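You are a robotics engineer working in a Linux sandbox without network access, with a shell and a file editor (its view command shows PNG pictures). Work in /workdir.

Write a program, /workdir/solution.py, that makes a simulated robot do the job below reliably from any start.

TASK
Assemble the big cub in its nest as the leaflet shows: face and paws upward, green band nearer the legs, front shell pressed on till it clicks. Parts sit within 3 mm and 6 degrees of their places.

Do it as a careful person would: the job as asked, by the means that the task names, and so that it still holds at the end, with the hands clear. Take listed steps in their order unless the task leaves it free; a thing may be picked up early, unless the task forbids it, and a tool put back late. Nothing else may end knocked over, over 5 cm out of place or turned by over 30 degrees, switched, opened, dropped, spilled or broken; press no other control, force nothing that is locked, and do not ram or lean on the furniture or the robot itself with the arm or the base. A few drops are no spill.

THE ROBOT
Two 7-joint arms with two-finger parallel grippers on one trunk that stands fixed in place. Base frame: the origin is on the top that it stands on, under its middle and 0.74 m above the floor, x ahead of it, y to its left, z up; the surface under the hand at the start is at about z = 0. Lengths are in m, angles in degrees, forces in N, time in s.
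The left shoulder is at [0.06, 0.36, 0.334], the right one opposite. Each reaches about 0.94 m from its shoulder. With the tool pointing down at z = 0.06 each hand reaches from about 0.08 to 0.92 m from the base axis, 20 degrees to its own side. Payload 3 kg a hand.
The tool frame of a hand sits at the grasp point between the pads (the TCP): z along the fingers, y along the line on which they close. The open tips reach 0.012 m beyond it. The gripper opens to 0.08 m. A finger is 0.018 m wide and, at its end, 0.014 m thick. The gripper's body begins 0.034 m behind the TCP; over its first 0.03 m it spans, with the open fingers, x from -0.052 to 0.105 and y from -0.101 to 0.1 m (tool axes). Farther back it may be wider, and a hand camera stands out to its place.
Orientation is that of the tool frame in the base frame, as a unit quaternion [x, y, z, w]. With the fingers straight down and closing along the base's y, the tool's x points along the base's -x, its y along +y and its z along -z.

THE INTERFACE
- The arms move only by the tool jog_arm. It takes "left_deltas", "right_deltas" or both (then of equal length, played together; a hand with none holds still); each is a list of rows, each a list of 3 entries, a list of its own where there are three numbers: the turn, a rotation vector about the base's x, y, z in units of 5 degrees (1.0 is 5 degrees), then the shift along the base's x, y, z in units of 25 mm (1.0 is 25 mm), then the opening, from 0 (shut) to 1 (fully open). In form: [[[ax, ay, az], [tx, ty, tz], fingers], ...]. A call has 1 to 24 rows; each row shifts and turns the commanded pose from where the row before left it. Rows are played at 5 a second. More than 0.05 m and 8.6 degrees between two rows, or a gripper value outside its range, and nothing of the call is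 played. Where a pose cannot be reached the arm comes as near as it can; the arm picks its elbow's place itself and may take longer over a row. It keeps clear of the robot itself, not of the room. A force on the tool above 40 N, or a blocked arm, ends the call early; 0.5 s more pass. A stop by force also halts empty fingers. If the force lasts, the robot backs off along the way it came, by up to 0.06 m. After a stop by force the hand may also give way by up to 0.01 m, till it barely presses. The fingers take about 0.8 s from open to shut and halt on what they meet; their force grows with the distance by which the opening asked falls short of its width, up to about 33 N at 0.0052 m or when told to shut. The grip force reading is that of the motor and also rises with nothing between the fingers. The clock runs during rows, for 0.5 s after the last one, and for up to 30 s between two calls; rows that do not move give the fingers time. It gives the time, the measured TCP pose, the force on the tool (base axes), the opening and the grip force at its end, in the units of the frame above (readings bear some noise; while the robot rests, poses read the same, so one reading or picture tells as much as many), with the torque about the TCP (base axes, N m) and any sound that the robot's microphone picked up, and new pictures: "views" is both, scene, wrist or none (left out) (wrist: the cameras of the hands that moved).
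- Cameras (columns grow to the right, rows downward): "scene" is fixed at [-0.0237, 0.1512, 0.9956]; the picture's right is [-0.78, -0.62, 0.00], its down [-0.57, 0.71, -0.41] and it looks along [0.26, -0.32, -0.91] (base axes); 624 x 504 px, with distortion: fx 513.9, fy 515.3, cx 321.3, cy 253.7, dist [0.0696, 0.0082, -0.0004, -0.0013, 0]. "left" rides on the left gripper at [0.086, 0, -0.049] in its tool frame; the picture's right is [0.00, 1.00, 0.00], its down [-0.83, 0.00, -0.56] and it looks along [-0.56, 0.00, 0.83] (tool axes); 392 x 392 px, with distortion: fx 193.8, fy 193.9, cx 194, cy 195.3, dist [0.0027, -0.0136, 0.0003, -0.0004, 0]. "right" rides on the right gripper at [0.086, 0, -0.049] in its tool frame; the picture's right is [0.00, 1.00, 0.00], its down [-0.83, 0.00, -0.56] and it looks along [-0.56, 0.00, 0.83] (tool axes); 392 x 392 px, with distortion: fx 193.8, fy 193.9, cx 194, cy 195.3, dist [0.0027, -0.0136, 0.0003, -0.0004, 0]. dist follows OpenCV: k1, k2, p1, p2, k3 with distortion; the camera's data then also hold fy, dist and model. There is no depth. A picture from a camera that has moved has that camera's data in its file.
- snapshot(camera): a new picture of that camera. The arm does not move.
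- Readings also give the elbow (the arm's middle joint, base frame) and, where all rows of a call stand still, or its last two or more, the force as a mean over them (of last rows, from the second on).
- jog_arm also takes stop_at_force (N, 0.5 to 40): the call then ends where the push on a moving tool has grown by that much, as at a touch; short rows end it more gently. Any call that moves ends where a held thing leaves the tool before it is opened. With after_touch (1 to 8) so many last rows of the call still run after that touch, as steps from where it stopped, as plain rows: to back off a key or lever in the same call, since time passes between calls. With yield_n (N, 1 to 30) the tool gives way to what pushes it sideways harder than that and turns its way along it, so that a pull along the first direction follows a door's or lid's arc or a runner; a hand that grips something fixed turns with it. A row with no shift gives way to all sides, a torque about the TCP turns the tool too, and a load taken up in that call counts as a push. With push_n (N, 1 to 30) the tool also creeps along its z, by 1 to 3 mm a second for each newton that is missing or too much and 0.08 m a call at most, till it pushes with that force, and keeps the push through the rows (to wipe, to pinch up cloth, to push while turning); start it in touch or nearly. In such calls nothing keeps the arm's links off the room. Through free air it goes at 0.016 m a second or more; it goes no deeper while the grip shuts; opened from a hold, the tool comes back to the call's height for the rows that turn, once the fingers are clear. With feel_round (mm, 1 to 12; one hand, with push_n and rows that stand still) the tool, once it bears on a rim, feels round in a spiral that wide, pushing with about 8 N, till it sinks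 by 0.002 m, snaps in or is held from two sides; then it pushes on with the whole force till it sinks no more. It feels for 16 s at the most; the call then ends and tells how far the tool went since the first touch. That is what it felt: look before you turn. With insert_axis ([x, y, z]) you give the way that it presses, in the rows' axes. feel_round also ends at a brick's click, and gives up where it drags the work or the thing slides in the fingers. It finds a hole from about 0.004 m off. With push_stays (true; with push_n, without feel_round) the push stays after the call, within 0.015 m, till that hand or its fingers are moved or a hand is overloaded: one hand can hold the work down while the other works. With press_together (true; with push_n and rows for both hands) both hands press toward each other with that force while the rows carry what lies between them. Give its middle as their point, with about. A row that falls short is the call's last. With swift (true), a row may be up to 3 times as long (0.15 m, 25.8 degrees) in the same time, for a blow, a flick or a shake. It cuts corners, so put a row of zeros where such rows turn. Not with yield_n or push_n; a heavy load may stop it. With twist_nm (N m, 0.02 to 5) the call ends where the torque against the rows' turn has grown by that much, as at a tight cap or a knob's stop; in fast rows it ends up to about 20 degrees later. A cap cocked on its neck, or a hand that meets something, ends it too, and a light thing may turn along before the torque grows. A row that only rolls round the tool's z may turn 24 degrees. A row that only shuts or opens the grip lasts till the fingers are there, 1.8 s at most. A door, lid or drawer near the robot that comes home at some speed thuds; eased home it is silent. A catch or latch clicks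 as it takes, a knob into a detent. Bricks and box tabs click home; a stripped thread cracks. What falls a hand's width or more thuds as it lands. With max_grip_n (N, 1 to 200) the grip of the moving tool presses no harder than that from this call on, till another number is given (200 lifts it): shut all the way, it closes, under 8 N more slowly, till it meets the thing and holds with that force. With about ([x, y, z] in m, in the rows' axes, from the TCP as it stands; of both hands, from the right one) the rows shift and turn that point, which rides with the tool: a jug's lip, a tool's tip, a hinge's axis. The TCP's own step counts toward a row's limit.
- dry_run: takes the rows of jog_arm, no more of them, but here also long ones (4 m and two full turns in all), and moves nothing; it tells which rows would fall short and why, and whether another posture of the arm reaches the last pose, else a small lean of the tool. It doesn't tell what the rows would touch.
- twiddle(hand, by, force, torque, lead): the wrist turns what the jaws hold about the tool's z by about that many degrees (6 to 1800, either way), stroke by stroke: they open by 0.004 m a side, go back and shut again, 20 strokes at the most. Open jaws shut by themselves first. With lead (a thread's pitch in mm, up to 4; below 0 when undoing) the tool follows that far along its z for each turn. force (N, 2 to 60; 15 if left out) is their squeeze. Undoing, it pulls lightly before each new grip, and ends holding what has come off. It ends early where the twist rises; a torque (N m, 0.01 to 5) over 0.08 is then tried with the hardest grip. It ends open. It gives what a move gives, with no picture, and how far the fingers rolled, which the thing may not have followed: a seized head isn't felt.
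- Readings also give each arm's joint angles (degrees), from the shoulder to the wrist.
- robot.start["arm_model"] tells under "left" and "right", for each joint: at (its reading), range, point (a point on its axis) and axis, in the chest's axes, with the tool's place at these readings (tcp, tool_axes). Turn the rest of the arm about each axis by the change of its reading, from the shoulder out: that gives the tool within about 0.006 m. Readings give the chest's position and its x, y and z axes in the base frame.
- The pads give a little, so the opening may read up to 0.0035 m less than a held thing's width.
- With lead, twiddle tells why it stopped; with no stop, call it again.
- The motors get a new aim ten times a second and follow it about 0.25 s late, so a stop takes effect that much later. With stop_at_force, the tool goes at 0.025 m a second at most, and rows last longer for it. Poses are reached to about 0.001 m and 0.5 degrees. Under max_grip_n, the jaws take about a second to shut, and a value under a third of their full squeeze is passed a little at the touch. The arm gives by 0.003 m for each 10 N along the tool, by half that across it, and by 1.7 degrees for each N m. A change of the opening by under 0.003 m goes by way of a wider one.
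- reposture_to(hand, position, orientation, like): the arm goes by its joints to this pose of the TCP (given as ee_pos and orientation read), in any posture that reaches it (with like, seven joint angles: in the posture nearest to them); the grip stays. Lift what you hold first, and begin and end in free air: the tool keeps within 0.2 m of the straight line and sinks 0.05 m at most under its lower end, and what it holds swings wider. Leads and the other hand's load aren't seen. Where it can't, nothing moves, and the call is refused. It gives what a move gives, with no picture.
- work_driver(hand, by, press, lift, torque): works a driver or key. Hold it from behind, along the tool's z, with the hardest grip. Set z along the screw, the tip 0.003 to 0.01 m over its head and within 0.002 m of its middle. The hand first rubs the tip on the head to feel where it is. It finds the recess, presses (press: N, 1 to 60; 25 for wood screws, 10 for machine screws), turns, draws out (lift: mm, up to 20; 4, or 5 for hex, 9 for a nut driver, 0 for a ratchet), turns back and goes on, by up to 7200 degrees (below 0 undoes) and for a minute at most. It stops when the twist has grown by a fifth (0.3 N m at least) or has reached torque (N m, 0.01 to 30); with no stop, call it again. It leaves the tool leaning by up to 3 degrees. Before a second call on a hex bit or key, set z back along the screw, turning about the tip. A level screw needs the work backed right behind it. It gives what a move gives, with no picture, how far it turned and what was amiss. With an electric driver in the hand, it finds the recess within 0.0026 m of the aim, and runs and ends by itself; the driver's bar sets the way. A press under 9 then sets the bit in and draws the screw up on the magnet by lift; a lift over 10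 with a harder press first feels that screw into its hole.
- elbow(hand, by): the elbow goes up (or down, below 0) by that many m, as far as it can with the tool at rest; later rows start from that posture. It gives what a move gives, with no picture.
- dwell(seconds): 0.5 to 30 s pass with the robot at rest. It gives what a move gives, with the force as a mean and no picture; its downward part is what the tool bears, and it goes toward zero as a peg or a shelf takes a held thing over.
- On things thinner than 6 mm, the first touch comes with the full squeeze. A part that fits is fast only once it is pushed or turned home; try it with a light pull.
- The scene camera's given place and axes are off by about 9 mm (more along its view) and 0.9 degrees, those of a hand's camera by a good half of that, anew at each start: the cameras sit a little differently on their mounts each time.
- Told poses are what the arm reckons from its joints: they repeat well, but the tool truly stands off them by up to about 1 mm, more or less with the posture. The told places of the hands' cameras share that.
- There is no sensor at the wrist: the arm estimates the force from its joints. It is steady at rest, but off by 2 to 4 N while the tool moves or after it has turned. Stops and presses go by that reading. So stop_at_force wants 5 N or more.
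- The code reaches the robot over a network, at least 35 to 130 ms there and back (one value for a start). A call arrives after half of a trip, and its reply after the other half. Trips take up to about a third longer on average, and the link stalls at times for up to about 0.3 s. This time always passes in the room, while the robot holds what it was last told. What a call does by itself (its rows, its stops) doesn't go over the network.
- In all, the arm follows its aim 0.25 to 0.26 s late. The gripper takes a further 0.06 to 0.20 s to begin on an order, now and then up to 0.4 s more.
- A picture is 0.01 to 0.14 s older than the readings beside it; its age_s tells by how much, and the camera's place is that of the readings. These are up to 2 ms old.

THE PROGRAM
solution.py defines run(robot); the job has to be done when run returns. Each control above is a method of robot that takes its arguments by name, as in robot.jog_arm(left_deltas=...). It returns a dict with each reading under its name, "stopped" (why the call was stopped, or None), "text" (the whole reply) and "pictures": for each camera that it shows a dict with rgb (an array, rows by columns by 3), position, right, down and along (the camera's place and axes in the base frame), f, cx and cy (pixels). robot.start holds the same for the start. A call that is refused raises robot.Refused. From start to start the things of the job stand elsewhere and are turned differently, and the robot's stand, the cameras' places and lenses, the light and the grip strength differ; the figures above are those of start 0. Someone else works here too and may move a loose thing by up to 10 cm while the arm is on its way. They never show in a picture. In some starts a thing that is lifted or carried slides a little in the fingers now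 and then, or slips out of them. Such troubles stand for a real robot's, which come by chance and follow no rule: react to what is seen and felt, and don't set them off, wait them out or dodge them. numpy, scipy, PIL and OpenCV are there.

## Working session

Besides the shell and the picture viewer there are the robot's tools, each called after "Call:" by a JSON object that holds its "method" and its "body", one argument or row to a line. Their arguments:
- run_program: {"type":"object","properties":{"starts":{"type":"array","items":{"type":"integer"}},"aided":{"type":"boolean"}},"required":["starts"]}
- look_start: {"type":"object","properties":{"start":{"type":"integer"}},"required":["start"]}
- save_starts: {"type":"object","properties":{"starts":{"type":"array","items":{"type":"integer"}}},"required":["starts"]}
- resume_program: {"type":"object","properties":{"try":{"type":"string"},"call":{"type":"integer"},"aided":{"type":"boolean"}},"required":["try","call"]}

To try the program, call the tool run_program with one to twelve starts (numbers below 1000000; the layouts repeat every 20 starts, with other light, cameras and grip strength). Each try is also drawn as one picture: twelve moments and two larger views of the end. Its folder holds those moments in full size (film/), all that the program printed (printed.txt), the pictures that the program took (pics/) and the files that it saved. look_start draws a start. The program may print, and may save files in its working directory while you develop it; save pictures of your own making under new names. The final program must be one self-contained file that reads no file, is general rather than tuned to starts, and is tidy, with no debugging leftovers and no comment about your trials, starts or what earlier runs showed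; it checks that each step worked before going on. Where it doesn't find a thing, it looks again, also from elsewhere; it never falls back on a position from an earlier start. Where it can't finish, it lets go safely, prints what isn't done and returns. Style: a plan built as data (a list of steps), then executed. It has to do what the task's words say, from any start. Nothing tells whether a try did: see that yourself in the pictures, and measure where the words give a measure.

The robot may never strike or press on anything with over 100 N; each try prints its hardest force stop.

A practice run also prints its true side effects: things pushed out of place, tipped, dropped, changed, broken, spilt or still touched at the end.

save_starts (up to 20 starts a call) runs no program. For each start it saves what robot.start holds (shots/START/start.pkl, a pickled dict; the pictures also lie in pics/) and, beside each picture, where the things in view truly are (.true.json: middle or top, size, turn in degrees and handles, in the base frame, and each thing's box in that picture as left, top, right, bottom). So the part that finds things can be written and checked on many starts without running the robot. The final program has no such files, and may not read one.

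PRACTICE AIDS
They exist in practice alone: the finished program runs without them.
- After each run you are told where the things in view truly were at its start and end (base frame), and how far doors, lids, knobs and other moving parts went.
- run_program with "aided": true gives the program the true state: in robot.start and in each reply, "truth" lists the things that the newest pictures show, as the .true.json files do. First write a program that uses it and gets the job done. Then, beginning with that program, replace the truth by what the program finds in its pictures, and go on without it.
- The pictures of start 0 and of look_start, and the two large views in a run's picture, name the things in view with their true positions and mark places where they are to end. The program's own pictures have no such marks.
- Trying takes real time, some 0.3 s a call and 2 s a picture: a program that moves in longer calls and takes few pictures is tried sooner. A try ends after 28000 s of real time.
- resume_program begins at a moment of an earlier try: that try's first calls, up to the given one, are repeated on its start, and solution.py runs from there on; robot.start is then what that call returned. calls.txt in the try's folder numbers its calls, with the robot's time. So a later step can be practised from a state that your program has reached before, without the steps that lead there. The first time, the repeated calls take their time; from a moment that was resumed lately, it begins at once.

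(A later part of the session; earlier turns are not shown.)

```bash
cd /workdir/dev; grep "choose\|##" ../runs/036_start18/out.txt | sed 's/  */ /g'| cut -c1-150 | head -75
```

```text
 64.4 c46 === choose back shell [ 99.5 150.9 0. ] [11.9 0. 0. ] ('right', 'back shell', 0, 90, 0, -10) 123 0.0717 
 86.9 c53 ## the back shell is not as it was last seen
 86.9 c53 === choose back shell [171.2 172.3 -0. ] [7.6 0. 0. ] ('right', 'back shell', -2, 0, 0, 0) 30 0.0638 
 143.4 c85 === choose left leg [ 279.5 -134.4 0. ] [102.1 0. 0. ] ('left', 'leg', 30, 0, 0, 0) 9 0.0337 
 194.0 c116 === choose right leg [ 173.7 -205. 0. ] [26. 0. 0.] ('left', 'leg', 30, 0, 0, 0) 33 0.0337 
 242.3 c144 === choose left arm [342.1 -33.5 0. ] [-63.2 0. 0. ] ('right', 'arm', 30, 0, 0, 0) 8 0.0308 
 276.3 c165 ## DROP left arm ([0.236, 0.034, 0.035], 7.0, 41)
 304.6 c187 ## studied [('arm', [238.0, 43.0, 37.0], 41)]
 304.6 c187 === choose left arm [229.8 16.9 22.6] [ 85. -15.5 38.4] ('left', 'arm', 43, 40, 0, -10) 201 0.0398 ASIDE
 346.8 c202 ## set aside arm 41
 394.4 c225 ## the left leg is off its seat
 394.4 c225 ## the right leg is turned by -17.4 degrees
 418.4 c233 ## the leg is not between the fingers
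 454.3 c254 ## studied [('leg', [229.0, -20.0, 30.0], 7)]
 454.3 c254 === choose left leg [234.7 11.5 24.4] [-100.1 6.6 2. ] ('left', 'leg', 30, 0, 0, 10) 24 0.0337 
 550.8 c293 ## the right leg is off its seat
 591.3 c313 ## studied [('leg', [196.0, 12.0, 28.0], 5)]
 591.3 c313 === choose right leg [225.1 23. 20.6] [-157.6 3.7 3.9] ('left', 'leg', 23, 0, 0, 30) 289 0.0249 
 638.1 c332 ## the leg does not line up with its seat
 668.8 c341 ## the leg does not line up with its seat
 681.7 c343 ## set aside leg 9
 726.7 c366 ## the left leg is off its seat
 764.8 c386 ## studied [('leg', [196.0, 57.0, 29.0], 7)]
 764.8 c386 === choose left leg [224.3 41.2 23.5] [150.4 7.5 -0.1] ('right', 'leg', 30, 0, 0, 0) 20 0.0337 
 868.1 c429 ## the left leg is off its seat
 905.0 c449 ## studied [('leg', [197.0, 57.0, 29.0], 9)]
 905.0 c449 === choose left leg [225.1 40.8 24.5] [149.7 8.9 -0.1] ('right', 'leg', 30, 0, 0, 0) 20 0.0337 
 999.3 c489 === choose right leg [ 337.6 -255.5 0. ] [-150.2 0. 0. ] ('left', 'leg', 30, 0, 0, 10) 27 0.0337 
1052.2 c512 ## the leg does not line up with its seat
1081.0 c521 ## the leg does not line up with its seat
1090.5 c523 ## set aside leg 5
1131.2 c545 ## the left leg is off its seat
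1167.2 c565 ## studied [('leg', [198.0, 56.0, 29.0], 9)]
1167.2 c565 === choose left leg [225.4 39.9 24.4] [150.2 9.5 -0.1] ('right', 'leg', 30, 0, 0, 0) 21 0.0337 
1251.3 c603 === choose right leg [ 288. -207.8 -0. ] [-105. 0. 0.] ('left', 'leg', 30, 0, 0, -10) 27 0.0337 
1328.4 c639 === choose left arm [ 349.9 -124.7 0. ] [-108.7 0. 0. ] ('left', 'arm', 30, 0, 0, 0) 16 0.0308 
1429.4 c678 ## the left leg is off its seat
1429.4 c678 ## the right leg is off its seat
1472.9 c698 ## studied [('leg', [207.0, 75.0, 28.0], 100)]
1567.1 c744 ## studied [('leg', [207.0, 75.0, 28.0], 100), ('leg', [193.0, 2.0, 30.0], 19)]
1567.1 c744 === choose left leg [222. 15.7 30.8] [-154. 18.8 0.1] ('left', 'leg', 24, 0, 0, 0) 13 0.0337 ASIDE
1598.2 c755 ## set aside leg 19
1614.0 c766 === choose left leg [233.3 56.1 26.1] [160.7 -6.8 100.2] ('left', 'leg', 24, 0, 0, -10) 16 0.037 ASIDE
1630.4 c778 ## set aside leg 100
1676.3 c801 ## the left arm is off its seat
1676.3 c801 ## the back shell is turned by 19.4 degrees
1684.3 c806 ## the back shell is turned by 19.4 degrees
1722.7 c829 ## studied [('arm', [260.0, 72.0, 29.0], 13)]
1722.7 c829 === choose left leg [249.6 42.5 26.9] [70.8 12.7 0.1] ('right', 'arm', 30, 0, 0, 10) 18 0.0308 ASIDE
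1756.9 c842 ## set aside arm 13
1828.6 c880 ## the back shell is off its seat
1857.2 c900 ## studied [('back shell', [241.0, 29.0, 24.0], 5)]
1857.2 c900 === choose back shell [240.7 27.9 12.4] [27.5 4.2 -3.2] ('right', 'back shell', -2, 0, 0, 0) 7 0.0642 
1929.2 c931 === choose left leg [ 335.7 -167. 0. ] [-154.1 0. 0. ] ('right', 'leg', 30, 0, 0, 0) 22 0.0337 
1949.3 c943 ## the left arm is still not in
1983.1 c963 === choose right leg [275.9 195.4 8.6] [160.3 -6. 99. ] ('right', 'leg', 'roll', 99, 0) 3 0.014 ASIDE
2011.9 c979 === choose right leg [271.6 188.9 -0. ] [164.5 0. 0. ] ('right', 'leg', 30, 0, 0, -10) 19 0.0337 
2056.8 c1007 === choose left arm [299.6 238.9 0. ] [71.3 0. 0. ] ('right', 'arm', 30, 0, 0, -10) 15 0.0308 
2104.8 c1035 === choose right arm [ 180. -184. 0.] [73.5 0. 0. ] ('left', 'arm', 30, 0, 0, 0) 23 0.0308 
2140.7 c1057 ## DROP right arm ([0.311, 0.03, 0.027], -177.0, 3)
2166.0 c1077 ## studied [('arm', [310.0, 20.0, 27.0], 4)]
2166.0 c1077 === choose right arm [308.6 49.9 17.2] [-87.4 -1.9 -3.2] ('left', 'arm', 30, 0, 0, 10) 17 0.0309 
2216.7 c1108 === choose head [402.5 301.4 0. ] [-12.2 0. 0. ] ('left', 'head', 33, 0, 0, 0) 3 0.0612 
2251.3 c1128 ## DROP head ([0.282, 0.038, 0.043], -90.0, 40)
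2281.4 c1148 ## studied [('head', [285.0, 37.0, 37.0], 40)]
2281.4 c1148 === choose head [250.1 36.9 46.5] [ 0.5 39.7 0. ] ('left', 'head', 33, 0, 0, 10) 17 0.0617 ASIDE
2319.3 c1158 ## set aside head 40
2363.5 c1196 === choose head [ 284.9 -160.5 0. ] [-40.3 0. 0. ] ('right', 'head', 33, 0, 0, 0) 15 0.0612 
2434.3 c1230 === choose front shell [356.7 178.2 -0. ] [2.6 0. 0. ] ('right', 'front shell', -3, 0, 0, 0) 2 0.0637 
2480.2 c1261 ## the head is turned by -3.9 degrees
2510.4 c1276 ## the cub is assembled
```

```bash
cd /workdir/dev; grep -h "Error\|error" ../runs/03[3-6]*/out.txt | head; grep "choose\|##\|REFUSED" ../runs/036_start16/out.txt | sed 's/  */ /g'| cut -c1-150 | awk '/choose head/{f=1} f' | head -30
```

```text
 931.9 c530 === choose head [ 33.6 136. 0. ] [-97.2 0. 0. ] ('left', 'head', 33, 0, 0, -10) 76 0.0612 
 943.0 c535 REFUSED left [85, 4, 4, 162, 88, 2, -98] [111, 4, 3, 163, 131, -4, -114] [0, -57, 0, 140, 0, 97, 0]
 954.0 c545 ## stopped in row 1 (left hand): the arm was blocked (arm near the robot's body)
 954.0 c546 ## the left arm was stopped on its route
 954.0 c546 === choose head [ 33.6 136. 0. ] [-97.2 0. 0. ] ('left', 'head', 33, 0, 0, 0) 87 0.0612 
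 955.5 c547 ## found no clear route for the left arm
 955.5 c547 === choose head [ 33.6 136. 0. ] [-97.2 0. 0. ] ('left', 'head', 33, 0, 0, -10) 146 0.0612 
 964.0 c549 REFUSED left [86, 6, 19, 159, 146, -6, -139] [108, 5, 6, 162, 134, -5, -119] [0, -57, 0, 140, 0, 97, 0]
 967.1 c552 ## stopped in row 1 (left hand): the arm was blocked (arm near the robot's body)
 967.1 c553 ## the left arm was stopped on its route
 967.1 c553 === choose head [ 33.6 136. 0. ] [-97.2 0. 0. ] ('right', 'head', 33, 0, 0, -10) 137 0.0612 
 980.3 c559 ## found no clear route for the right arm
 980.3 c559 === choose head [ 33.6 136. 0. ] [-97.2 0. 0. ] ('left', 'head', 33, 0, 0, 0) 154 0.0612 
1003.5 c560 ## found no clear route for the left arm
1003.5 c560 === choose head [ 33.6 136. 0. ] [-97.2 0. 0. ] ('left', 'head', 33, -20, 0, -10) 114 0.0673 ASIDE
1026.7 c566 REFUSED left [74, -10, 21, 169, 85, 14, -89] [108, 1, 6, 169, 108, 0, -110] [0, -57, 0, 140, 0, 97, 0]
1032.4 c572 ## the left arm was stopped on its route
1032.4 c572 === choose head [ 33.6 136. 0. ] [-97.2 0. 0. ] ('left', 'head', 33, 20, 0, -10) 118 0.0673 ASIDE
1046.9 c580 REFUSED left [118, -2, -51, 158, 141, -15, -135] [147, 13, -29, 161, 136, -1, -94] [0, -57, 0, 140, 0, 97, 0]
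1059.1 c595 ## the left arm was stopped on its route
1059.1 c595 === choose head [ 33.6 136. 0. ] [-97.2 0. 0. ] ('left', 'head', 33, 20, 0, 0) 131 0.0673 ASIDE
1062.9 c596 ## found no clear route for the left arm
1062.9 c596 === choose head [ 33.6 136. 0. ] [-97.2 0. 0. ] ('left', 'head', 33, -20, 0, 0) 132 0.0673 ASIDE
1069.2 c597 ## found no clear route for the left arm
1069.2 c597 === choose head [ 33.6 136. 0. ] [-97.2 0. 0. ] ('left', 'head', 33, -20, 0, -20) 131 0.0673 ASIDE
1088.2 c606 ## set aside head 1
1134.5 c630 === choose head [ 200.4 -124.1 0. ] [-53.5 0. 0. ] ('left', 'head', 33, 0, 0, 10) 16 0.0612 
1168.9 c649 ## DROP head ([0.3, 0.045, 0.036], -118.0, 0)
1195.7 c669 ## studied [('head', [306.0, 42.0, 32.0], 0)]
1195.7 c669 === choose head [276.9 57. 17.6] [-27.7 -0. 0. ] ('right', 'head', 33, 0, 0, 0) 3 0.0612 ASIDE
```

```bash
cd /workdir/dev; cat mkd.sh; ./mkd.sh; wc -l ../solution.py; tail -n 120 ../solution.py
```

```text
#!/bin/bash
/workdir/dev/mk.sh geo.py kin.py shapes.py room.py hands.py see.py find.py job.py "$@"; cd /workdir; python3 -c "import solution"
2036 ../solution.py
            grasp.hand.glide(step @ grasp.hand.aim, step=0.001, rest=2, stop_at_force=10)
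            part.place = step @ part.place
            self.verify(self.release(grasp.opening))

    def true_up(self, degrees=3):
        """Checks the parts put in so far, and straightens those that are turned by more than so much."""
        self.verify()
        for name, _ in itertools.product(list(SEATS)[:-1], range(2)):
            if name in self.fitted and abs(self.skew(name)) > (2.5 if name == "back shell" else degrees):
                print(f"the {name} is turned by {self.skew(name):.1f} degrees")
                self.straighten(name)

    def press_home(self):
        """If the front shell has not clicked yet: presses on it with the fingertips."""
        self.fit("front shell")
        if self.clicked:
            return
        hand, top = self.nearest_hand, self.fitted["front shell"].place @ shift(z=0.0172 + TIP)
        hand.glide(opening=0, rest=2)
        hand.go([shift(z=0.02) @ top @ turn("z", yaw) @ DOWN for yaw in range(0, 360, 45)])
        hand.glide(shift(z=-0.014) @ hand.aim, step=0.004, rest=2, stop_at_force=10)
        for force in hand.bear_down(hand.aim, np.r_[2:21:2] * MM):
            if self.clicked or force > 25:
                break
        hand.glide(shift(z=HOVER) @ hand.aim, step=0.008)
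        if not self.clicked:
            self.loose.append(self.fitted.pop("front shell"))
            self.fetch("front shell")
            self.set_aside()
            self.verify()
            raise Trouble("the front shell did not click")

    def stand_clear(self):
        for hand in self.hands.values():
            hand.park()

    def faults(self):
        """What was wrong with the cub when it was last checked."""
        return [f"seating the {name}" for name in self.amiss] + [
            f"straightening the {name}" for name in self.fitted if abs(self.skew(name)) > TOLERANCE]

    def recover(self):
        """After trouble: finds out whether a part is still held, and brings the hands up."""
        self.failures.update([self.trying] if self.trying else [])
        self.trying = None
        for hand in self.hands.values():
            hand.aim = hand.tool
        if self.held is not None:
            hand = self.grasp.hand
            hand.glide(rest=4)
            if self.held in self.fitted.values():
                self.verify(self.release(self.grasp.opening))
            elif not self.gripping():
                self.shaken = True
                self.last_seen.append(hand.tool[:3, 3])
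                self.notice(self.release(max(hand.read("opening") + 0.005, 0.02)))
        for hand in self.hands.values():
            if hand.aim[2, 3] < 0.06:
                hand.glide(shift(z=HOVER) @ hand.aim, step=0.008)

    def give_up(self):
        """Puts down what is held, and draws the hands back."""
        for action in (Job.set_aside, Job.set_aside, Job.let_go, Job.stand_clear):
            if self.held is not None or action is Job.stand_clear:
                    action(self)

    def let_go(self):
        hand = self.grasp.hand
        hand.glide(shift(z=0.02 - hand.tool[2, 3]) @ hand.tool, step=0.008, stop_at_force=6)
        self.release(hand.read("opening") + 0.01)


# ---------------------------------------------------------------- the plan

PLAN = [
    ("drawing the hands back", Job.draw_back),
    ("finding the nest and the leaflet", Job.find_fixtures),
    ("calibrating the right camera", Job.calibrate_camera, "right"),
    ("calibrating the left camera", Job.calibrate_camera, "left"),
    ("finding the parts", Job.find_parts),
    ("laying the back shell in the nest", Job.fit, "back shell"),
    ("straightening the back shell", Job.true_up),
    ("fitting the left leg", Job.fit, "left leg"),
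    ("fitting the right leg", Job.fit, "right leg"),
    ("fitting the left arm", Job.fit, "left arm"),
    ("fitting the right arm", Job.fit, "right arm"),
    ("fitting the head", Job.fit, "head"),
    ("straightening the limbs and the head", Job.true_up),
    ("fitting the front shell", Job.fit, "front shell"),
    ("pressing the front shell till it clicks", Job.press_home),
    ("checking the cub", Job.true_up),
    ("taking the hands clear", Job.stand_clear),
]
TRIES = 20


def carry_out(job, action, *arguments):
    """Tries a step till it works, and tells whether it did. No error may leave a part hanging in the fingers."""
    for _ in range(TRIES):
        try:
            action(job, *arguments)
            return True
        except Exception as trouble:
            print(trouble if isinstance(trouble, Trouble) else repr(trouble))
                job.recover()
    return False


def run(robot):
    job = Job(robot)
    for number, (_, *step) in enumerate(PLAN):
        if not carry_out(job, *step):
            job.give_up()
            undone = [title for title, *_ in PLAN[number:]]
            break
    else:
        undone = job.faults()
    print("not done: " + ", ".join(undone) if undone else "the cub is assembled")
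```

```bash
cd /workdir; grep -n -i -E "truth|open\(|pickle|dbg|inject|imwrite|\.save|start [0-9]|trial|layout" solution.py | head -20; cp solution.py dev/final_v6.py; md5sum solution.py
```

```text
7e322a95aed3f350822a04093e2bb1bb  solution.py
```

Call:
{"method": "run_program", "body": {
  "starts": [100,101,102,103,104,105]
}}

```text
start 100: the program ran to its end; ended at 555 s after 292 calls; force stops 0; side effects: none; picture: runs/037_start100/film.png
truly, at the start (base frame, m): back shell middle [0.269, 0.138, 0.014], turned -148.0 degrees; big cub arm middle [0.404, 0.064, 0.009], turned -106.0 degrees; big cub arm middle [0.122, -0.251, 0.009], turned 173.0 degrees; big cub leg middle [0.342, -0.203, 0.014], turned 7.0 degrees; big cub leg middle [0.364, -0.286, 0.014], turned 27.0 degrees; big cub head middle [0.211, -0.186, 0.018], turned 117.0 degrees; front shell middle [0.391, 0.147, 0.009], turned -118.0 degrees; big cub leaflet middle [0.554, -0.072, 0.133], turned -88.0 degrees; top plate middle [0.345, -0.495, 0.007], turned -87.0 degrees; cavity insert middle [0.255, -0.487, 0.011], turned -96.0 degrees
truly, at the end (base frame, m): back shell middle [0.29, -0.02, 0.024], turned -89.0 degrees; big cub arm middle [0.306, 0.014, 0.027], turned -19.0 degrees; big cub arm middle [0.307, -0.052, 0.027], turned -159.0 degrees; big cub leg middle [0.255, 0.001, 0.032], turned 60.0 degrees; big cub leg middle [0.255, -0.04, 0.032], turned 119.0 degrees; big cub head middle [0.335, -0.019, 0.036], turned -89.0 degrees; front shell middle [0.29, -0.02, 0.039], turned -89.0 degrees
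the cub is assembled

start 101: the program ran to its end; ended at 525 s after 292 calls; force stops 0; side effects: none; picture: runs/037_start101/film.png
truly, at the start (base frame, m): back shell middle [0.257, 0.204, 0.014], turned -46.0 degrees; big cub arm middle [0.277, -0.219, 0.009], turned -24.0 degrees; big cub arm middle [0.115, -0.084, 0.009], turned 39.0 degrees; big cub leg middle [0.199, -0.157, 0.014], turned 41.0 degrees; big cub leg middle [0.362, -0.16, 0.014], turned -87.0 degrees; big cub head middle [0.249, 0.318, 0.018], turned 89.0 degrees; front shell middle [0.362, 0.121, 0.009], turned -99.0 degrees; big cub leaflet middle [0.519, 0.067, 0.133], turned -89.0 degrees; top plate middle [0.295, -0.445, 0.007], turned -87.0 degrees
truly, at the end (base frame, m): back shell middle [0.241, 0.03, 0.024], turned -91.0 degrees; big cub arm middle [0.257, 0.063, 0.027], turned -21.0 degrees; big cub arm middle [0.257, -0.003, 0.027], turned -159.0 degrees; big cub leg middle [0.205, 0.012, 0.032], turned 117.0 degrees; big cub leg middle [0.207, 0.051, 0.032], turned 59.0 degrees; big cub head middle [0.286, 0.03, 0.036], turned -91.0 degrees; front shell middle [0.241, 0.03, 0.039], turned -91.0 degrees
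the left leg is turned by 4.6 degrees
the cub is assembled

start 102: the program ran to its end; ended at 539 s after 305 calls; force stops 0; side effects: none; picture: runs/037_start102/film.png
truly, at the start (base frame, m): back shell middle [0.155, 0.099, 0.014], turned -65.0 degrees; big cub arm middle [0.223, -0.103, 0.009], turned 90.0 degrees; big cub arm middle [0.142, -0.017, 0.009], turned 113.0 degrees; big cub leg middle [0.36, -0.156, 0.014], turned 169.0 degrees; big cub leg middle [0.253, -0.251, 0.014], turned -128.0 degrees; big cub head middle [0.279, 0.244, 0.018], turned 108.0 degrees; front shell middle [0.379, 0.121, 0.009], turned 2.0 degrees; big cub leaflet middle [0.548, -0.095, 0.133], turned -83.0 degrees; top plate middle [0.345, -0.495, 0.007], turned -87.0 degrees
truly, at the end (base frame, m): back shell middle [0.29, -0.02, 0.024], turned -91.0 degrees; big cub arm middle [0.305, -0.054, 0.027], turned -161.0 degrees; big cub arm middle [0.306, 0.013, 0.027], turned -21.0 degrees; big cub leg middle [0.255, 0.0, 0.032], turned 60.0 degrees; big cub leg middle [0.255, -0.04, 0.032], turned 119.0 degrees; big cub head middle [0.335, -0.021, 0.036], turned -90.0 degrees; front shell middle [0.29, -0.02, 0.039], turned -91.0 degrees
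stopped in row 4 (left hand): the force on the tool changed by as much as was asked
the fingers met something on their way to the arm
the cub is assembled

start 103: the program ran to its end; ended at 585 s after 312 calls; force stops 0; side effects: none; picture: runs/037_start103/film.png
truly, at the start (base frame, m): back shell middle [0.149, 0.113, 0.014], turned -91.0 degrees; big cub arm middle [0.271, -0.173, 0.009], turned 112.0 degrees; big cub arm middle [0.19, -0.062, 0.009], turned -103.0 degrees; big cub leg middle [0.342, -0.176, 0.014], turned 130.0 degrees; big cub leg middle [0.39, -0.301, 0.014], turned 134.0 degrees; big cub head middle [0.311, 0.31, 0.018], turned 167.0 degrees; front shell middle [0.365, 0.205, 0.009], turned -95.0 degrees; big cub leaflet middle [0.556, -0.021, 0.133], turned -101.0 degrees; top plate middle [0.345, -0.445, 0.007], turned -87.0 degrees
truly, at the end (base frame, m): back shell middle [0.29, 0.03, 0.024], turned -89.0 degrees; big cub arm middle [0.306, 0.063, 0.027], turned -19.0 degrees; big cub arm middle [0.308, -0.003, 0.027], turned -158.0 degrees; big cub leg middle [0.255, 0.049, 0.032], turned 61.0 degrees; big cub leg middle [0.257, 0.008, 0.032], turned 122.0 degrees; big cub head middle [0.335, 0.031, 0.036], turned -89.0 degrees; front shell middle [0.29, 0.03, 0.039], turned -88.0 degrees
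the right leg is turned by -6.9 degrees
the right arm is turned by 6.3 degrees
the head is turned by 9.0 degrees
the cub is assembled

start 104: the program ran to its end; ended at 610 s after 331 calls; force stops 0; side effects: none; picture: runs/037_start104/film.png
truly, at the start (base frame, m): back shell middle [0.153, 0.162, 0.014], turned -80.0 degrees; big cub arm middle [0.152, -0.167, 0.009], turned 26.0 degrees; big cub arm middle [0.318, -0.062, 0.009], turned 67.0 degrees; big cub leg middle [0.308, -0.125, 0.014], turned 65.0 degrees; big cub leg middle [0.238, -0.125, 0.014], turned -89.0 degrees; big cub head middle [0.111, 0.012, 0.018], turned 156.0 degrees; front shell middle [0.319, 0.201, 0.009], turned -114.0 degrees; big cub leaflet middle [0.487, 0.09, 0.133], turned -91.0 degrees
truly, at the end (base frame, m): back shell middle [0.24, 0.03, 0.024], turned -88.0 degrees; big cub arm middle [0.255, 0.063, 0.027], turned -18.0 degrees; big cub arm middle [0.257, -0.004, 0.027], turned -159.0 degrees; big cub leg middle [0.206, 0.009, 0.032], turned 120.0 degrees; big cub leg middle [0.205, 0.049, 0.032], turned 61.0 degrees; big cub head middle [0.285, 0.031, 0.036], turned -88.0 degrees; front shell middle [0.24, 0.03, 0.039], turned -88.0 degrees
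the left leg is turned by 3.2 degrees
the cub is assembled

start 105: the program ran to its end; ended at 664 s after 381 calls; force stops 0; side effects: none; picture: runs/037_start105/film.png
truly, at the start (base frame, m): back shell middle [0.125, 0.179, 0.014], turned -89.0 degrees; big cub arm middle [0.087, -0.032, 0.009], turned 15.0 degrees; big cub arm middle [0.224, -0.243, 0.009], turned 38.0 degrees; big cub leg middle [0.335, -0.112, 0.014], turned -135.0 degrees; big cub leg middle [0.376, -0.179, 0.014], turned -129.0 degrees; big cub head middle [0.201, 0.375, 0.018], turned 63.0 degrees; front shell middle [0.331, 0.187, 0.009], turned -96.0 degrees; big cub leaflet middle [0.507, 0.123, 0.133], turned -96.0 degrees; top plate middle [0.295, -0.445, 0.007], turned -87.0 degrees
truly, at the end (base frame, m): back shell middle [0.241, 0.03, 0.024], turned -90.0 degrees; big cub arm middle [0.257, -0.003, 0.027], turned -160.0 degrees; big cub arm middle [0.257, 0.063, 0.027], turned -20.0 degrees; big cub leg middle [0.206, 0.01, 0.032], turned 120.0 degrees; big cub leg middle [0.207, 0.051, 0.032], turned 59.0 degrees; big cub head middle [0.286, 0.03, 0.036], turned -90.0 degrees; front shell middle [0.241, 0.03, 0.039], turned -90.0 degrees
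the fingers met something on their way to the arm
the fingers met something on their way to the arm
the cub is assembled
```

View /workdir/runs/037_start100/film.png

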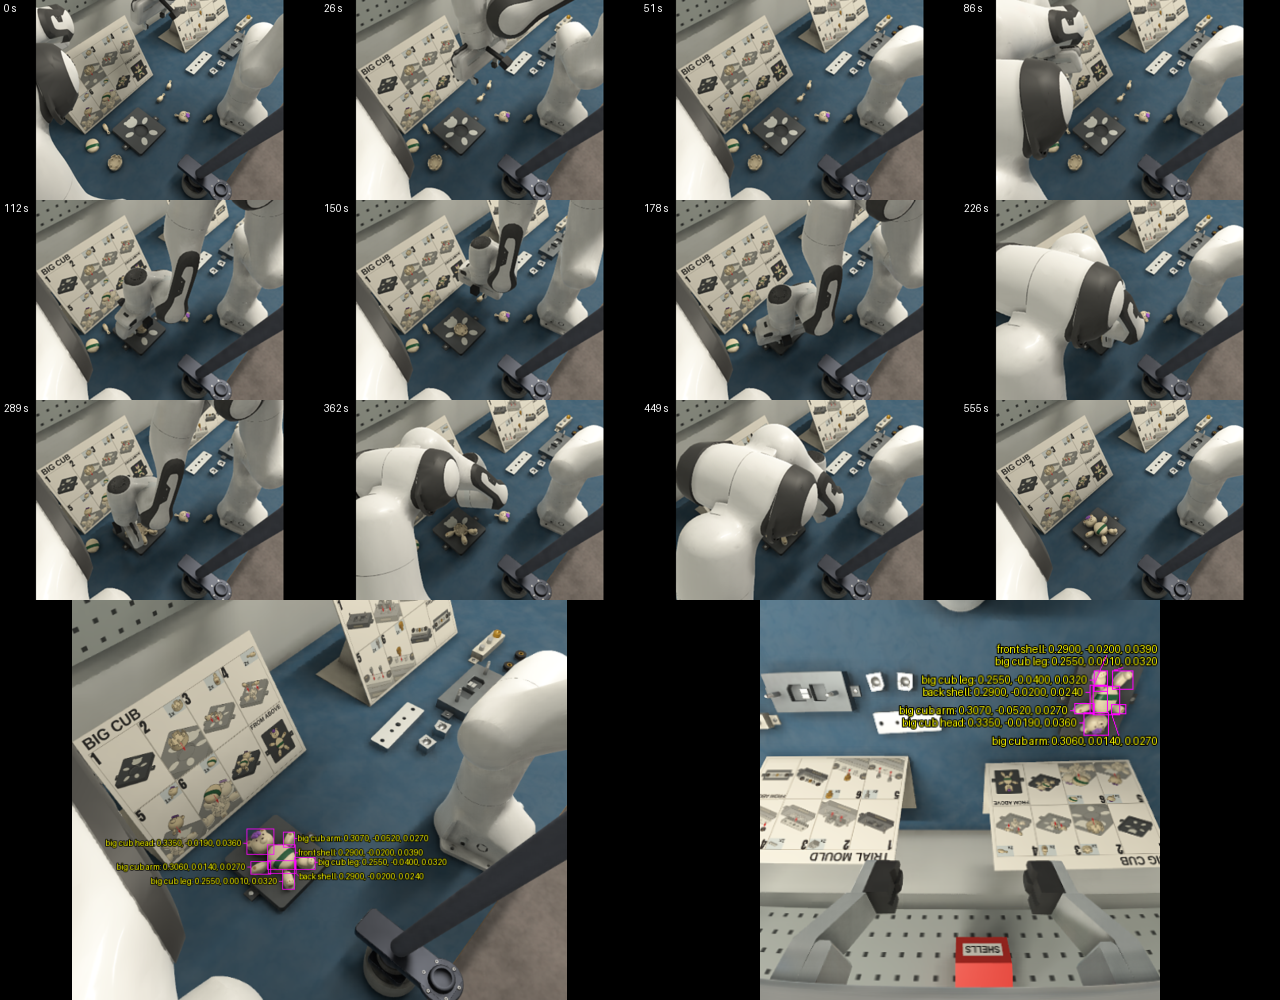

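```bash
ls /workdir/runs/037_start100 /workdir/runs/037_start100/film; ls /workdir/runs/037_start100/pics | tail -5
```

```text
/workdir/runs/037_start100:
calls.txt
film
film.png
pics
printed.txt
solution.py

/workdir/runs/037_start100/film:
00_0s.png
01_26s.png
02_51s.png
03_86s.png
04_112s.png
05_150s.png
06_178s.png
07_226s.png
08_289s.png
09_362s.png
10_449s.png
11_555s.png
318_left.png
329_left.json
329_left.png
332_left.json
332_left.png
```

Call:
{"method": "run_program", "body": {
  "starts": [106,107,108,109,110,111,112]
}}

```text
start 106: the program ran to its end; ended at 580 s after 303 calls; force stops 0; side effects: none; picture: runs/038_start106/film.png
truly, at the start (base frame, m): back shell middle [0.22, 0.196, 0.014], turned -104.0 degrees; big cub arm middle [0.265, -0.2, 0.009], turned 63.0 degrees; big cub arm middle [0.094, 0.161, 0.009], turned -34.0 degrees; big cub leg middle [0.167, -0.136, 0.014], turned -47.0 degrees; big cub leg middle [0.422, -0.199, 0.014], turned 76.0 degrees; big cub head middle [0.351, 0.338, 0.018], turned -83.0 degrees; front shell middle [0.332, 0.187, 0.009], turned -105.0 degrees; big cub leaflet middle [0.512, 0.069, 0.133], turned -98.0 degrees
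truly, at the end (base frame, m): back shell middle [0.241, 0.029, 0.024], turned -90.0 degrees; big cub arm middle [0.257, 0.063, 0.027], turned -19.0 degrees; big cub arm middle [0.257, -0.003, 0.027], turned -160.0 degrees; big cub leg middle [0.206, 0.049, 0.032], turned 62.0 degrees; big cub leg middle [0.206, 0.01, 0.032], turned 119.0 degrees; big cub head middle [0.286, 0.029, 0.036], turned -90.0 degrees; front shell middle [0.241, 0.029, 0.039], turned -90.0 degrees
the right leg is turned by -4.6 degrees
the head is turned by 4.9 degrees
the cub is assembled

start 107: the program ran to its end; ended at 639 s after 324 calls; force stops 0; side effects: none; picture: runs/038_start107/film.png
truly, at the start (base frame, m): back shell middle [0.259, 0.25, 0.014], turned 68.0 degrees; big cub arm middle [0.205, 0.009, 0.009], turned 56.0 degrees; big cub arm middle [0.228, -0.18, 0.009], turned 107.0 degrees; big cub leg middle [0.232, -0.097, 0.014], turned -79.0 degrees; big cub leg middle [0.39, -0.187, 0.014], turned 130.0 degrees; big cub head middle [0.241, 0.348, 0.018], turned 150.0 degrees; front shell middle [0.4, 0.273, 0.009], turned -98.0 degrees; big cub leaflet middle [0.55, -0.031, 0.133], turned -95.0 degrees; top plate middle [0.345, -0.395, 0.007], turned -87.0 degrees
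truly, at the end (base frame, m): back shell middle [0.29, 0.08, 0.024], turned -90.0 degrees; big cub arm middle [0.307, 0.047, 0.027], turned -160.0 degrees; big cub arm middle [0.307, 0.113, 0.027], turned -20.0 degrees; big cub leg middle [0.256, 0.1, 0.032], turned 63.0 degrees; big cub leg middle [0.256, 0.061, 0.032], turned 119.0 degrees; big cub head middle [0.335, 0.081, 0.036], turned -89.0 degrees; front shell middle [0.29, 0.08, 0.039], turned -90.0 degrees
the left arm is turned by -6.2 degrees
the head is turned by -4.2 degrees
the cub is assembled

start 108: the program ran to its end; ended at 543 s after 297 calls; force stops 0; side effects: none; picture: runs/038_start108/film.png
truly, at the start (base frame, m): back shell middle [0.259, 0.142, 0.014], turned -59.0 degrees; big cub arm middle [0.096, -0.234, 0.009], turned 162.0 degrees; big cub arm middle [0.291, -0.291, 0.009], turned -109.0 degrees; big cub leg middle [0.216, -0.153, 0.014], turned -113.0 degrees; big cub leg middle [0.403, -0.269, 0.014], turned 136.0 degrees; big cub head middle [0.175, 0.012, 0.018], turned 156.0 degrees; front shell middle [0.357, 0.162, 0.009], turned -110.0 degrees; big cub leaflet middle [0.532, 0.054, 0.133], turned -97.0 degrees; top plate middle [0.345, -0.495, 0.007], turned -87.0 degrees; cavity insert middle [0.255, -0.487, 0.011], turned -96.0 degrees; trial mould leaflet middle [0.539, -0.72, 0.133], turned -90.0 degrees
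truly, at the end (base frame, m): back shell middle [0.291, -0.021, 0.024], turned -90.0 degrees; big cub arm middle [0.307, -0.054, 0.027], turned -160.0 degrees; big cub arm middle [0.307, 0.013, 0.027], turned -20.0 degrees; big cub leg middle [0.256, 0.0, 0.032], turned 59.0 degrees; big cub leg middle [0.256, -0.04, 0.032], turned 118.0 degrees; big cub head middle [0.336, -0.02, 0.036], turned -90.0 degrees; front shell middle [0.291, -0.021, 0.039], turned -90.0 degrees
the cub is assembled

start 109: the program ran to its end; ended at 525 s after 268 calls; force stops 0; side effects: none; picture: runs/038_start109/film.png
truly, at the start (base frame, m): back shell middle [0.265, 0.204, 0.014], turned -78.0 degrees; big cub arm middle [0.406, 0.01, 0.009], turned -139.0 degrees; big cub arm middle [0.394, -0.098, 0.009], turned 93.0 degrees; big cub leg middle [0.237, -0.058, 0.014], turned -148.0 degrees; big cub leg middle [0.315, -0.062, 0.014], turned -52.0 degrees; big cub head middle [0.181, 0.189, 0.018], turned 164.0 degrees; front shell middle [0.354, 0.222, 0.009], turned -104.0 degrees; big cub leaflet middle [0.575, 0.107, 0.133], turned -91.0 degrees
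truly, at the end (base frame, m): back shell middle [0.29, 0.08, 0.024], turned -91.0 degrees; big cub arm middle [0.307, 0.113, 0.027], turned -21.0 degrees; big cub arm middle [0.306, 0.047, 0.027], turned -161.0 degrees; big cub leg middle [0.255, 0.061, 0.032], turned 118.0 degrees; big cub leg middle [0.256, 0.101, 0.032], turned 60.0 degrees; big cub head middle [0.335, 0.079, 0.036], turned -90.0 degrees; front shell middle [0.29, 0.08, 0.039], turned -91.0 degrees
the cub is assembled

start 110: the program ran to its end; ended at 522 s after 285 calls; force stops 0; side effects: none; picture: runs/038_start110/film.png
truly, at the start (base frame, m): big cub arm middle [0.243, -0.173, 0.009], turned 98.0 degrees; big cub arm middle [0.113, -0.06, 0.009], turned 5.0 degrees; big cub leg middle [0.414, -0.191, 0.014], turned 11.0 degrees; big cub leg middle [0.354, -0.252, 0.014], turned 110.0 degrees; big cub head middle [0.364, 0.2, 0.018], turned 83.0 degrees; front shell middle [0.403, 0.113, 0.009], turned 102.0 degrees; big cub leaflet middle [0.575, 0.022, 0.133], turned -84.0 degrees
truly, at the end (base frame, m): back shell middle [0.291, -0.02, 0.024], turned -88.0 degrees; big cub arm middle [0.306, 0.014, 0.027], turned -19.0 degrees; big cub arm middle [0.307, -0.053, 0.027], turned -160.0 degrees; big cub leg middle [0.256, 0.0, 0.032], turned 60.0 degrees; big cub leg middle [0.256, -0.04, 0.032], turned 118.0 degrees; big cub head middle [0.335, -0.019, 0.036], turned -88.0 degrees; front shell middle [0.291, -0.02, 0.039], turned -88.0 degrees
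the back shell is not as it was last seen
the cub is assembled

start 111: the program ran to its end; ended at 569 s after 296 calls; force stops 0; side effects: none; picture: runs/038_start111/film.png
truly, at the start (base frame, m): back shell middle [0.225, 0.265, 0.014], turned -74.0 degrees; big cub arm middle [0.17, -0.072, 0.009], turned -32.0 degrees; big cub arm middle [0.388, -0.241, 0.009], turned 12.0 degrees; big cub leg middle [0.399, -0.008, 0.014], turned 15.0 degrees; big cub leg middle [0.413, -0.147, 0.014], turned 147.0 degrees; big cub head middle [0.366, 0.328, 0.018], turned -139.0 degrees; front shell middle [0.385, 0.23, 0.009], turned 55.0 degrees; big cub leaflet middle [0.557, 0.128, 0.133], turned -93.0 degrees
truly, at the end (base frame, m): back shell middle [0.291, 0.08, 0.024], turned -90.0 degrees; big cub arm middle [0.307, 0.047, 0.027], turned -159.0 degrees; big cub arm middle [0.306, 0.114, 0.027], turned -19.0 degrees; big cub leg middle [0.256, 0.059, 0.032], turned 121.0 degrees; big cub leg middle [0.256, 0.1, 0.032], turned 60.0 degrees; big cub head middle [0.335, 0.08, 0.036], turned -90.0 degrees; front shell middle [0.291, 0.08, 0.039], turned -90.0 degrees
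the cub is assembled

start 112: the program ran to its end; ended at 555 s after 294 calls; force stops 0; side effects: none; picture: runs/038_start112/film.png
truly, at the start (base frame, m): back shell middle [0.15, 0.219, 0.014], turned 120.0 degrees; big cub arm middle [0.288, -0.169, 0.009], turned 104.0 degrees; big cub arm middle [0.4, 0.054, 0.009], turned -8.0 degrees; big cub leg middle [0.295, -0.005, 0.014], turned -14.0 degrees; big cub leg middle [0.395, -0.067, 0.014], turned 61.0 degrees; big cub head middle [0.336, 0.375, 0.018], turned 151.0 degrees; front shell middle [0.381, 0.276, 0.009], turned -73.0 degrees; big cub leaflet middle [0.562, 0.184, 0.133], turned -88.0 degrees
truly, at the end (base frame, m): back shell middle [0.29, 0.13, 0.024], turned -90.0 degrees; big cub arm middle [0.307, 0.164, 0.027], turned -20.0 degrees; big cub arm middle [0.306, 0.097, 0.027], turned -159.0 degrees; big cub leg middle [0.255, 0.15, 0.032], turned 62.0 degrees; big cub leg middle [0.256, 0.11, 0.032], turned 119.0 degrees; big cub head middle [0.336, 0.131, 0.036], turned -87.0 degrees; front shell middle [0.29, 0.13, 0.039], turned -90.0 degrees
the cub is assembled
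```

```bash
cd /workdir; md5sum solution.py dev/final_v6.py; ls runs | tail -15
```

```text
7e322a95aed3f350822a04093e2bb1bb  solution.py
7e322a95aed3f350822a04093e2bb1bb  dev/final_v6.py
036_start18
036_start9
037_start100
037_start101
037_start102
037_start103
037_start104
037_start105
038_start106
038_start107
038_start108
038_start109
038_start110
038_start111
038_start112
```

Call:
{"method": "run_program", "body": {
  "starts": [113,114,115,116,117,118,119]
}}

```text
start 113: the program ran to its end; ended at 527 s after 305 calls; force stops 0; side effects: none; picture: runs/039_start113/film.png
truly, at the start (base frame, m): back shell middle [0.124, 0.198, 0.014], turned -49.0 degrees; big cub arm middle [0.258, -0.236, 0.009], turned 74.0 degrees; big cub arm middle [0.359, -0.112, 0.009], turned 59.0 degrees; big cub leg middle [0.341, -0.056, 0.014], turned 105.0 degrees; big cub leg middle [0.192, -0.119, 0.014], turned -19.0 degrees; big cub head middle [0.108, 0.029, 0.018], turned -70.0 degrees; front shell middle [0.313, 0.243, 0.009], turned -28.0 degrees; big cub leaflet middle [0.525, -0.004, 0.133], turned -97.0 degrees
truly, at the end (base frame, m): back shell middle [0.24, 0.08, 0.024], turned -88.0 degrees; big cub arm middle [0.256, 0.114, 0.027], turned -20.0 degrees; big cub arm middle [0.258, 0.047, 0.027], turned -159.0 degrees; big cub leg middle [0.205, 0.1, 0.032], turned 61.0 degrees; big cub leg middle [0.206, 0.059, 0.032], turned 120.0 degrees; big cub head middle [0.285, 0.081, 0.036], turned -90.0 degrees; front shell middle [0.24, 0.08, 0.039], turned -88.0 degrees
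the left leg is turned by -3.3 degrees
the cub is assembled

start 114: the program ran to its end; ended at 508 s after 280 calls; force stops 0; side effects: none; picture: runs/039_start114/film.png
truly, at the start (base frame, m): back shell middle [0.195, 0.129, 0.014], turned -65.0 degrees; big cub arm middle [0.16, -0.126, 0.009], turned -167.0 degrees; big cub arm middle [0.393, -0.12, 0.009], turned -11.0 degrees; big cub leg middle [0.256, -0.132, 0.014], turned -73.0 degrees; big cub leg middle [0.322, -0.226, 0.014], turned 0.0 degrees; big cub head middle [0.367, 0.327, 0.018], turned -141.0 degrees; front shell middle [0.383, 0.171, 0.009], turned -122.0 degrees; big cub leaflet middle [0.561, 0.01, 0.133], turned -94.0 degrees; top plate middle [0.345, -0.445, 0.007], turned -87.0 degrees
truly, at the end (base frame, m): back shell middle [0.291, 0.03, 0.024], turned -90.0 degrees; big cub arm middle [0.306, 0.064, 0.027], turned -19.0 degrees; big cub arm middle [0.307, -0.004, 0.027], turned -161.0 degrees; big cub leg middle [0.256, 0.05, 0.032], turned 60.0 degrees; big cub leg middle [0.256, 0.009, 0.032], turned 120.0 degrees; big cub head middle [0.335, 0.03, 0.036], turned -90.0 degrees; front shell middle [0.291, 0.03, 0.039], turned -90.0 degrees
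the arm is not as it was last seen
the cub is assembled

start 115: the program ran to its end; ended at 692 s after 406 calls; force stops 0; side effects: none; picture: runs/039_start115/film.png
truly, at the start (base frame, m): back shell middle [0.112, 0.13, 0.014], turned -72.0 degrees; big cub arm middle [0.2, -0.213, 0.009], turned 172.0 degrees; big cub arm middle [0.0, -0.194, 0.009], turned 4.0 degrees; big cub leg middle [0.107, -0.171, 0.014], turned -170.0 degrees; big cub leg middle [0.246, -0.28, 0.014], turned 165.0 degrees; big cub head middle [0.007, 0.121, 0.018], turned -73.0 degrees; front shell middle [0.214, 0.148, 0.009], turned -20.0 degrees; big cub leaflet middle [0.402, -0.082, 0.133], turned -85.0 degrees; trial mould leaflet middle [0.389, -0.72, 0.133], turned -90.0 degrees; top plate middle [0.195, -0.495, 0.007], turned -87.0 degrees
truly, at the end (base frame, m): back shell middle [0.14, -0.019, 0.024], turned -92.0 degrees; big cub arm middle [0.157, 0.014, 0.027], turned -20.0 degrees; big cub arm middle [0.156, -0.053, 0.027], turned -159.0 degrees; big cub leg middle [0.106, 0.001, 0.032], turned 61.0 degrees; big cub leg middle [0.105, -0.039, 0.032], turned 119.0 degrees; big cub head middle [0.185, -0.021, 0.036], turned -91.0 degrees; front shell middle [0.14, -0.019, 0.039], turned -92.0 degrees
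the fingers met something on their way to the arm
found no clear route for the right arm
cannot see how the head sits in the fingers
the cub is assembled

start 116: the program ran to its end; ended at 768 s after 441 calls; force stops 0; side effects: none; picture: runs/039_start116/film.png
truly, at the start (base frame, m): back shell middle [0.112, 0.085, 0.014], turned -79.0 degrees; big cub arm middle [0.198, -0.12, 0.009], turned -126.0 degrees; big cub arm middle [0.321, -0.102, 0.009], turned 108.0 degrees; big cub leg middle [0.335, -0.151, 0.014], turned -108.0 degrees; big cub leg middle [0.278, -0.221, 0.014], turned 177.0 degrees; big cub head middle [0.029, 0.112, 0.018], turned 172.0 degrees; front shell middle [0.311, 0.22, 0.009], turned -121.0 degrees; big cub leaflet middle [0.515, -0.071, 0.133], turned -93.0 degrees; top plate middle [0.295, -0.445, 0.007], turned -87.0 degrees
truly, at the end (base frame, m): back shell middle [0.24, 0.03, 0.024], turned -88.0 degrees; big cub arm middle [0.256, -0.002, 0.027], turned -159.0 degrees; big cub arm middle [0.256, 0.064, 0.027], turned -20.0 degrees; big cub leg middle [0.205, 0.05, 0.032], turned 61.0 degrees; big cub leg middle [0.206, 0.009, 0.032], turned 121.0 degrees; big cub head middle [0.285, 0.031, 0.036], turned -89.0 degrees; front shell middle [0.24, 0.03, 0.039], turned -88.0 degrees
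the left arm was stopped on its route
the left arm was stopped on its route
found no clear route for the right arm
stopped in row 1 (left hand): the arm was blocked (arm near the robot's body)
the left arm was stopped on its route
stopped in row 1 (left hand): the arm was blocked (arm near the robot's body)
the left arm was stopped on its route
the left arm was stopped on its route
the left arm was stopped on its route
found no clear route for the right arm
stopped in row 1 (left hand): the arm was blocked (arm near the robot's body)
the left arm was stopped on its route
stopped in row 1 (left hand): the arm was blocked (arm near the robot's body)
the left arm was stopped on its route
the cub is assembled

start 117: the program ran to its end; ended at 652 s after 370 calls; force stops 0; side effects: none; picture: runs/039_start117/film.png
truly, at the start (base frame, m): back shell middle [0.246, 0.207, 0.014], turned -62.0 degrees; big cub arm middle [0.125, 0.019, 0.009], turned 20.0 degrees; big cub arm middle [0.183, -0.24, 0.009], turned 159.0 degrees; big cub leg middle [0.275, -0.085, 0.014], turned -117.0 degrees; big cub leg middle [0.329, -0.183, 0.014], turned -79.0 degrees; big cub head middle [0.092, 0.224, 0.018], turned -99.0 degrees; front shell middle [0.339, 0.163, 0.009], turned -53.0 degrees; big cub leaflet middle [0.528, -0.046, 0.133], turned -100.0 degrees; top plate middle [0.295, -0.445, 0.007], turned -87.0 degrees; cavity insert middle [0.205, -0.437, 0.011], turned -96.0 degrees
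truly, at the end (base frame, m): back shell middle [0.241, 0.031, 0.024], turned -90.0 degrees; big cub arm middle [0.257, -0.003, 0.027], turned -159.0 degrees; big cub arm middle [0.256, 0.064, 0.027], turned -18.0 degrees; big cub leg middle [0.206, 0.05, 0.032], turned 60.0 degrees; big cub leg middle [0.206, 0.01, 0.032], turned 120.0 degrees; big cub head middle [0.286, 0.031, 0.036], turned -89.0 degrees; front shell middle [0.241, 0.031, 0.039], turned -90.0 degrees
the fingers met something on their way to the head
the back shell is turned by 2.7 degrees
the cub is assembled

start 118: the program ran to its end; ended at 529 s after 312 calls; force stops 0; side effects: none; picture: runs/039_start118/film.png
truly, at the start (base frame, m): back shell middle [0.098, 0.152, 0.014], turned -78.0 degrees; big cub arm middle [0.353, -0.052, 0.009], turned -154.0 degrees; big cub arm middle [0.345, -0.143, 0.009], turned 161.0 degrees; big cub leg middle [0.274, -0.113, 0.014], turned 11.0 degrees; big cub leg middle [0.192, -0.195, 0.014], turned -65.0 degrees; big cub head middle [0.428, 0.296, 0.018], turned -102.0 degrees; front shell middle [0.356, 0.178, 0.009], turned -86.0 degrees; big cub leaflet middle [0.53, 0.021, 0.133], turned -88.0 degrees; top plate middle [0.295, -0.445, 0.007], turned -87.0 degrees
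truly, at the end (base frame, m): back shell middle [0.24, 0.03, 0.024], turned -89.0 degrees; big cub arm middle [0.255, 0.064, 0.027], turned -18.0 degrees; big cub arm middle [0.257, -0.003, 0.027], turned -159.0 degrees; big cub leg middle [0.205, 0.05, 0.032], turned 60.0 degrees; big cub leg middle [0.206, 0.01, 0.032], turned 119.0 degrees; big cub head middle [0.285, 0.03, 0.036], turned -90.0 degrees; front shell middle [0.24, 0.03, 0.039], turned -89.0 degrees
the arm is not as it was last seen
the arm is not as it was last seen
the left arm is turned by 3.4 degrees
the cub is assembled

start 119: the program ran to its end; ended at 504 s after 296 calls; force stops 0; side effects: none; picture: runs/039_start119/film.png
truly, at the start (base frame, m): back shell middle [0.216, 0.264, 0.014], turned -46.0 degrees; big cub arm middle [0.381, -0.078, 0.009], turned -160.0 degrees; big cub arm middle [0.193, -0.175, 0.009], turned -146.0 degrees; big cub leg middle [0.3, -0.058, 0.014], turned 142.0 degrees; big cub leg middle [0.335, -0.151, 0.014], turned -86.0 degrees; big cub head middle [0.287, 0.361, 0.018], turned 176.0 degrees; front shell middle [0.381, 0.288, 0.009], turned -138.0 degrees; big cub leaflet middle [0.543, 0.127, 0.133], turned -89.0 degrees; top plate middle [0.345, -0.395, 0.007], turned -87.0 degrees
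truly, at the end (base frame, m): back shell middle [0.289, 0.079, 0.024], turned -92.0 degrees; big cub arm middle [0.305, 0.046, 0.027], turned -160.0 degrees; big cub arm middle [0.306, 0.113, 0.027], turned -20.0 degrees; big cub leg middle [0.255, 0.06, 0.032], turned 120.0 degrees; big cub leg middle [0.255, 0.101, 0.032], turned 59.0 degrees; big cub head middle [0.334, 0.079, 0.036], turned -91.0 degrees; front shell middle [0.289, 0.079, 0.039], turned -92.0 degrees
stopped (right hand): the held thing left the tool
the right arm was stopped on its route
the back shell is turned by -14.9 degrees
the cub is assembled
```

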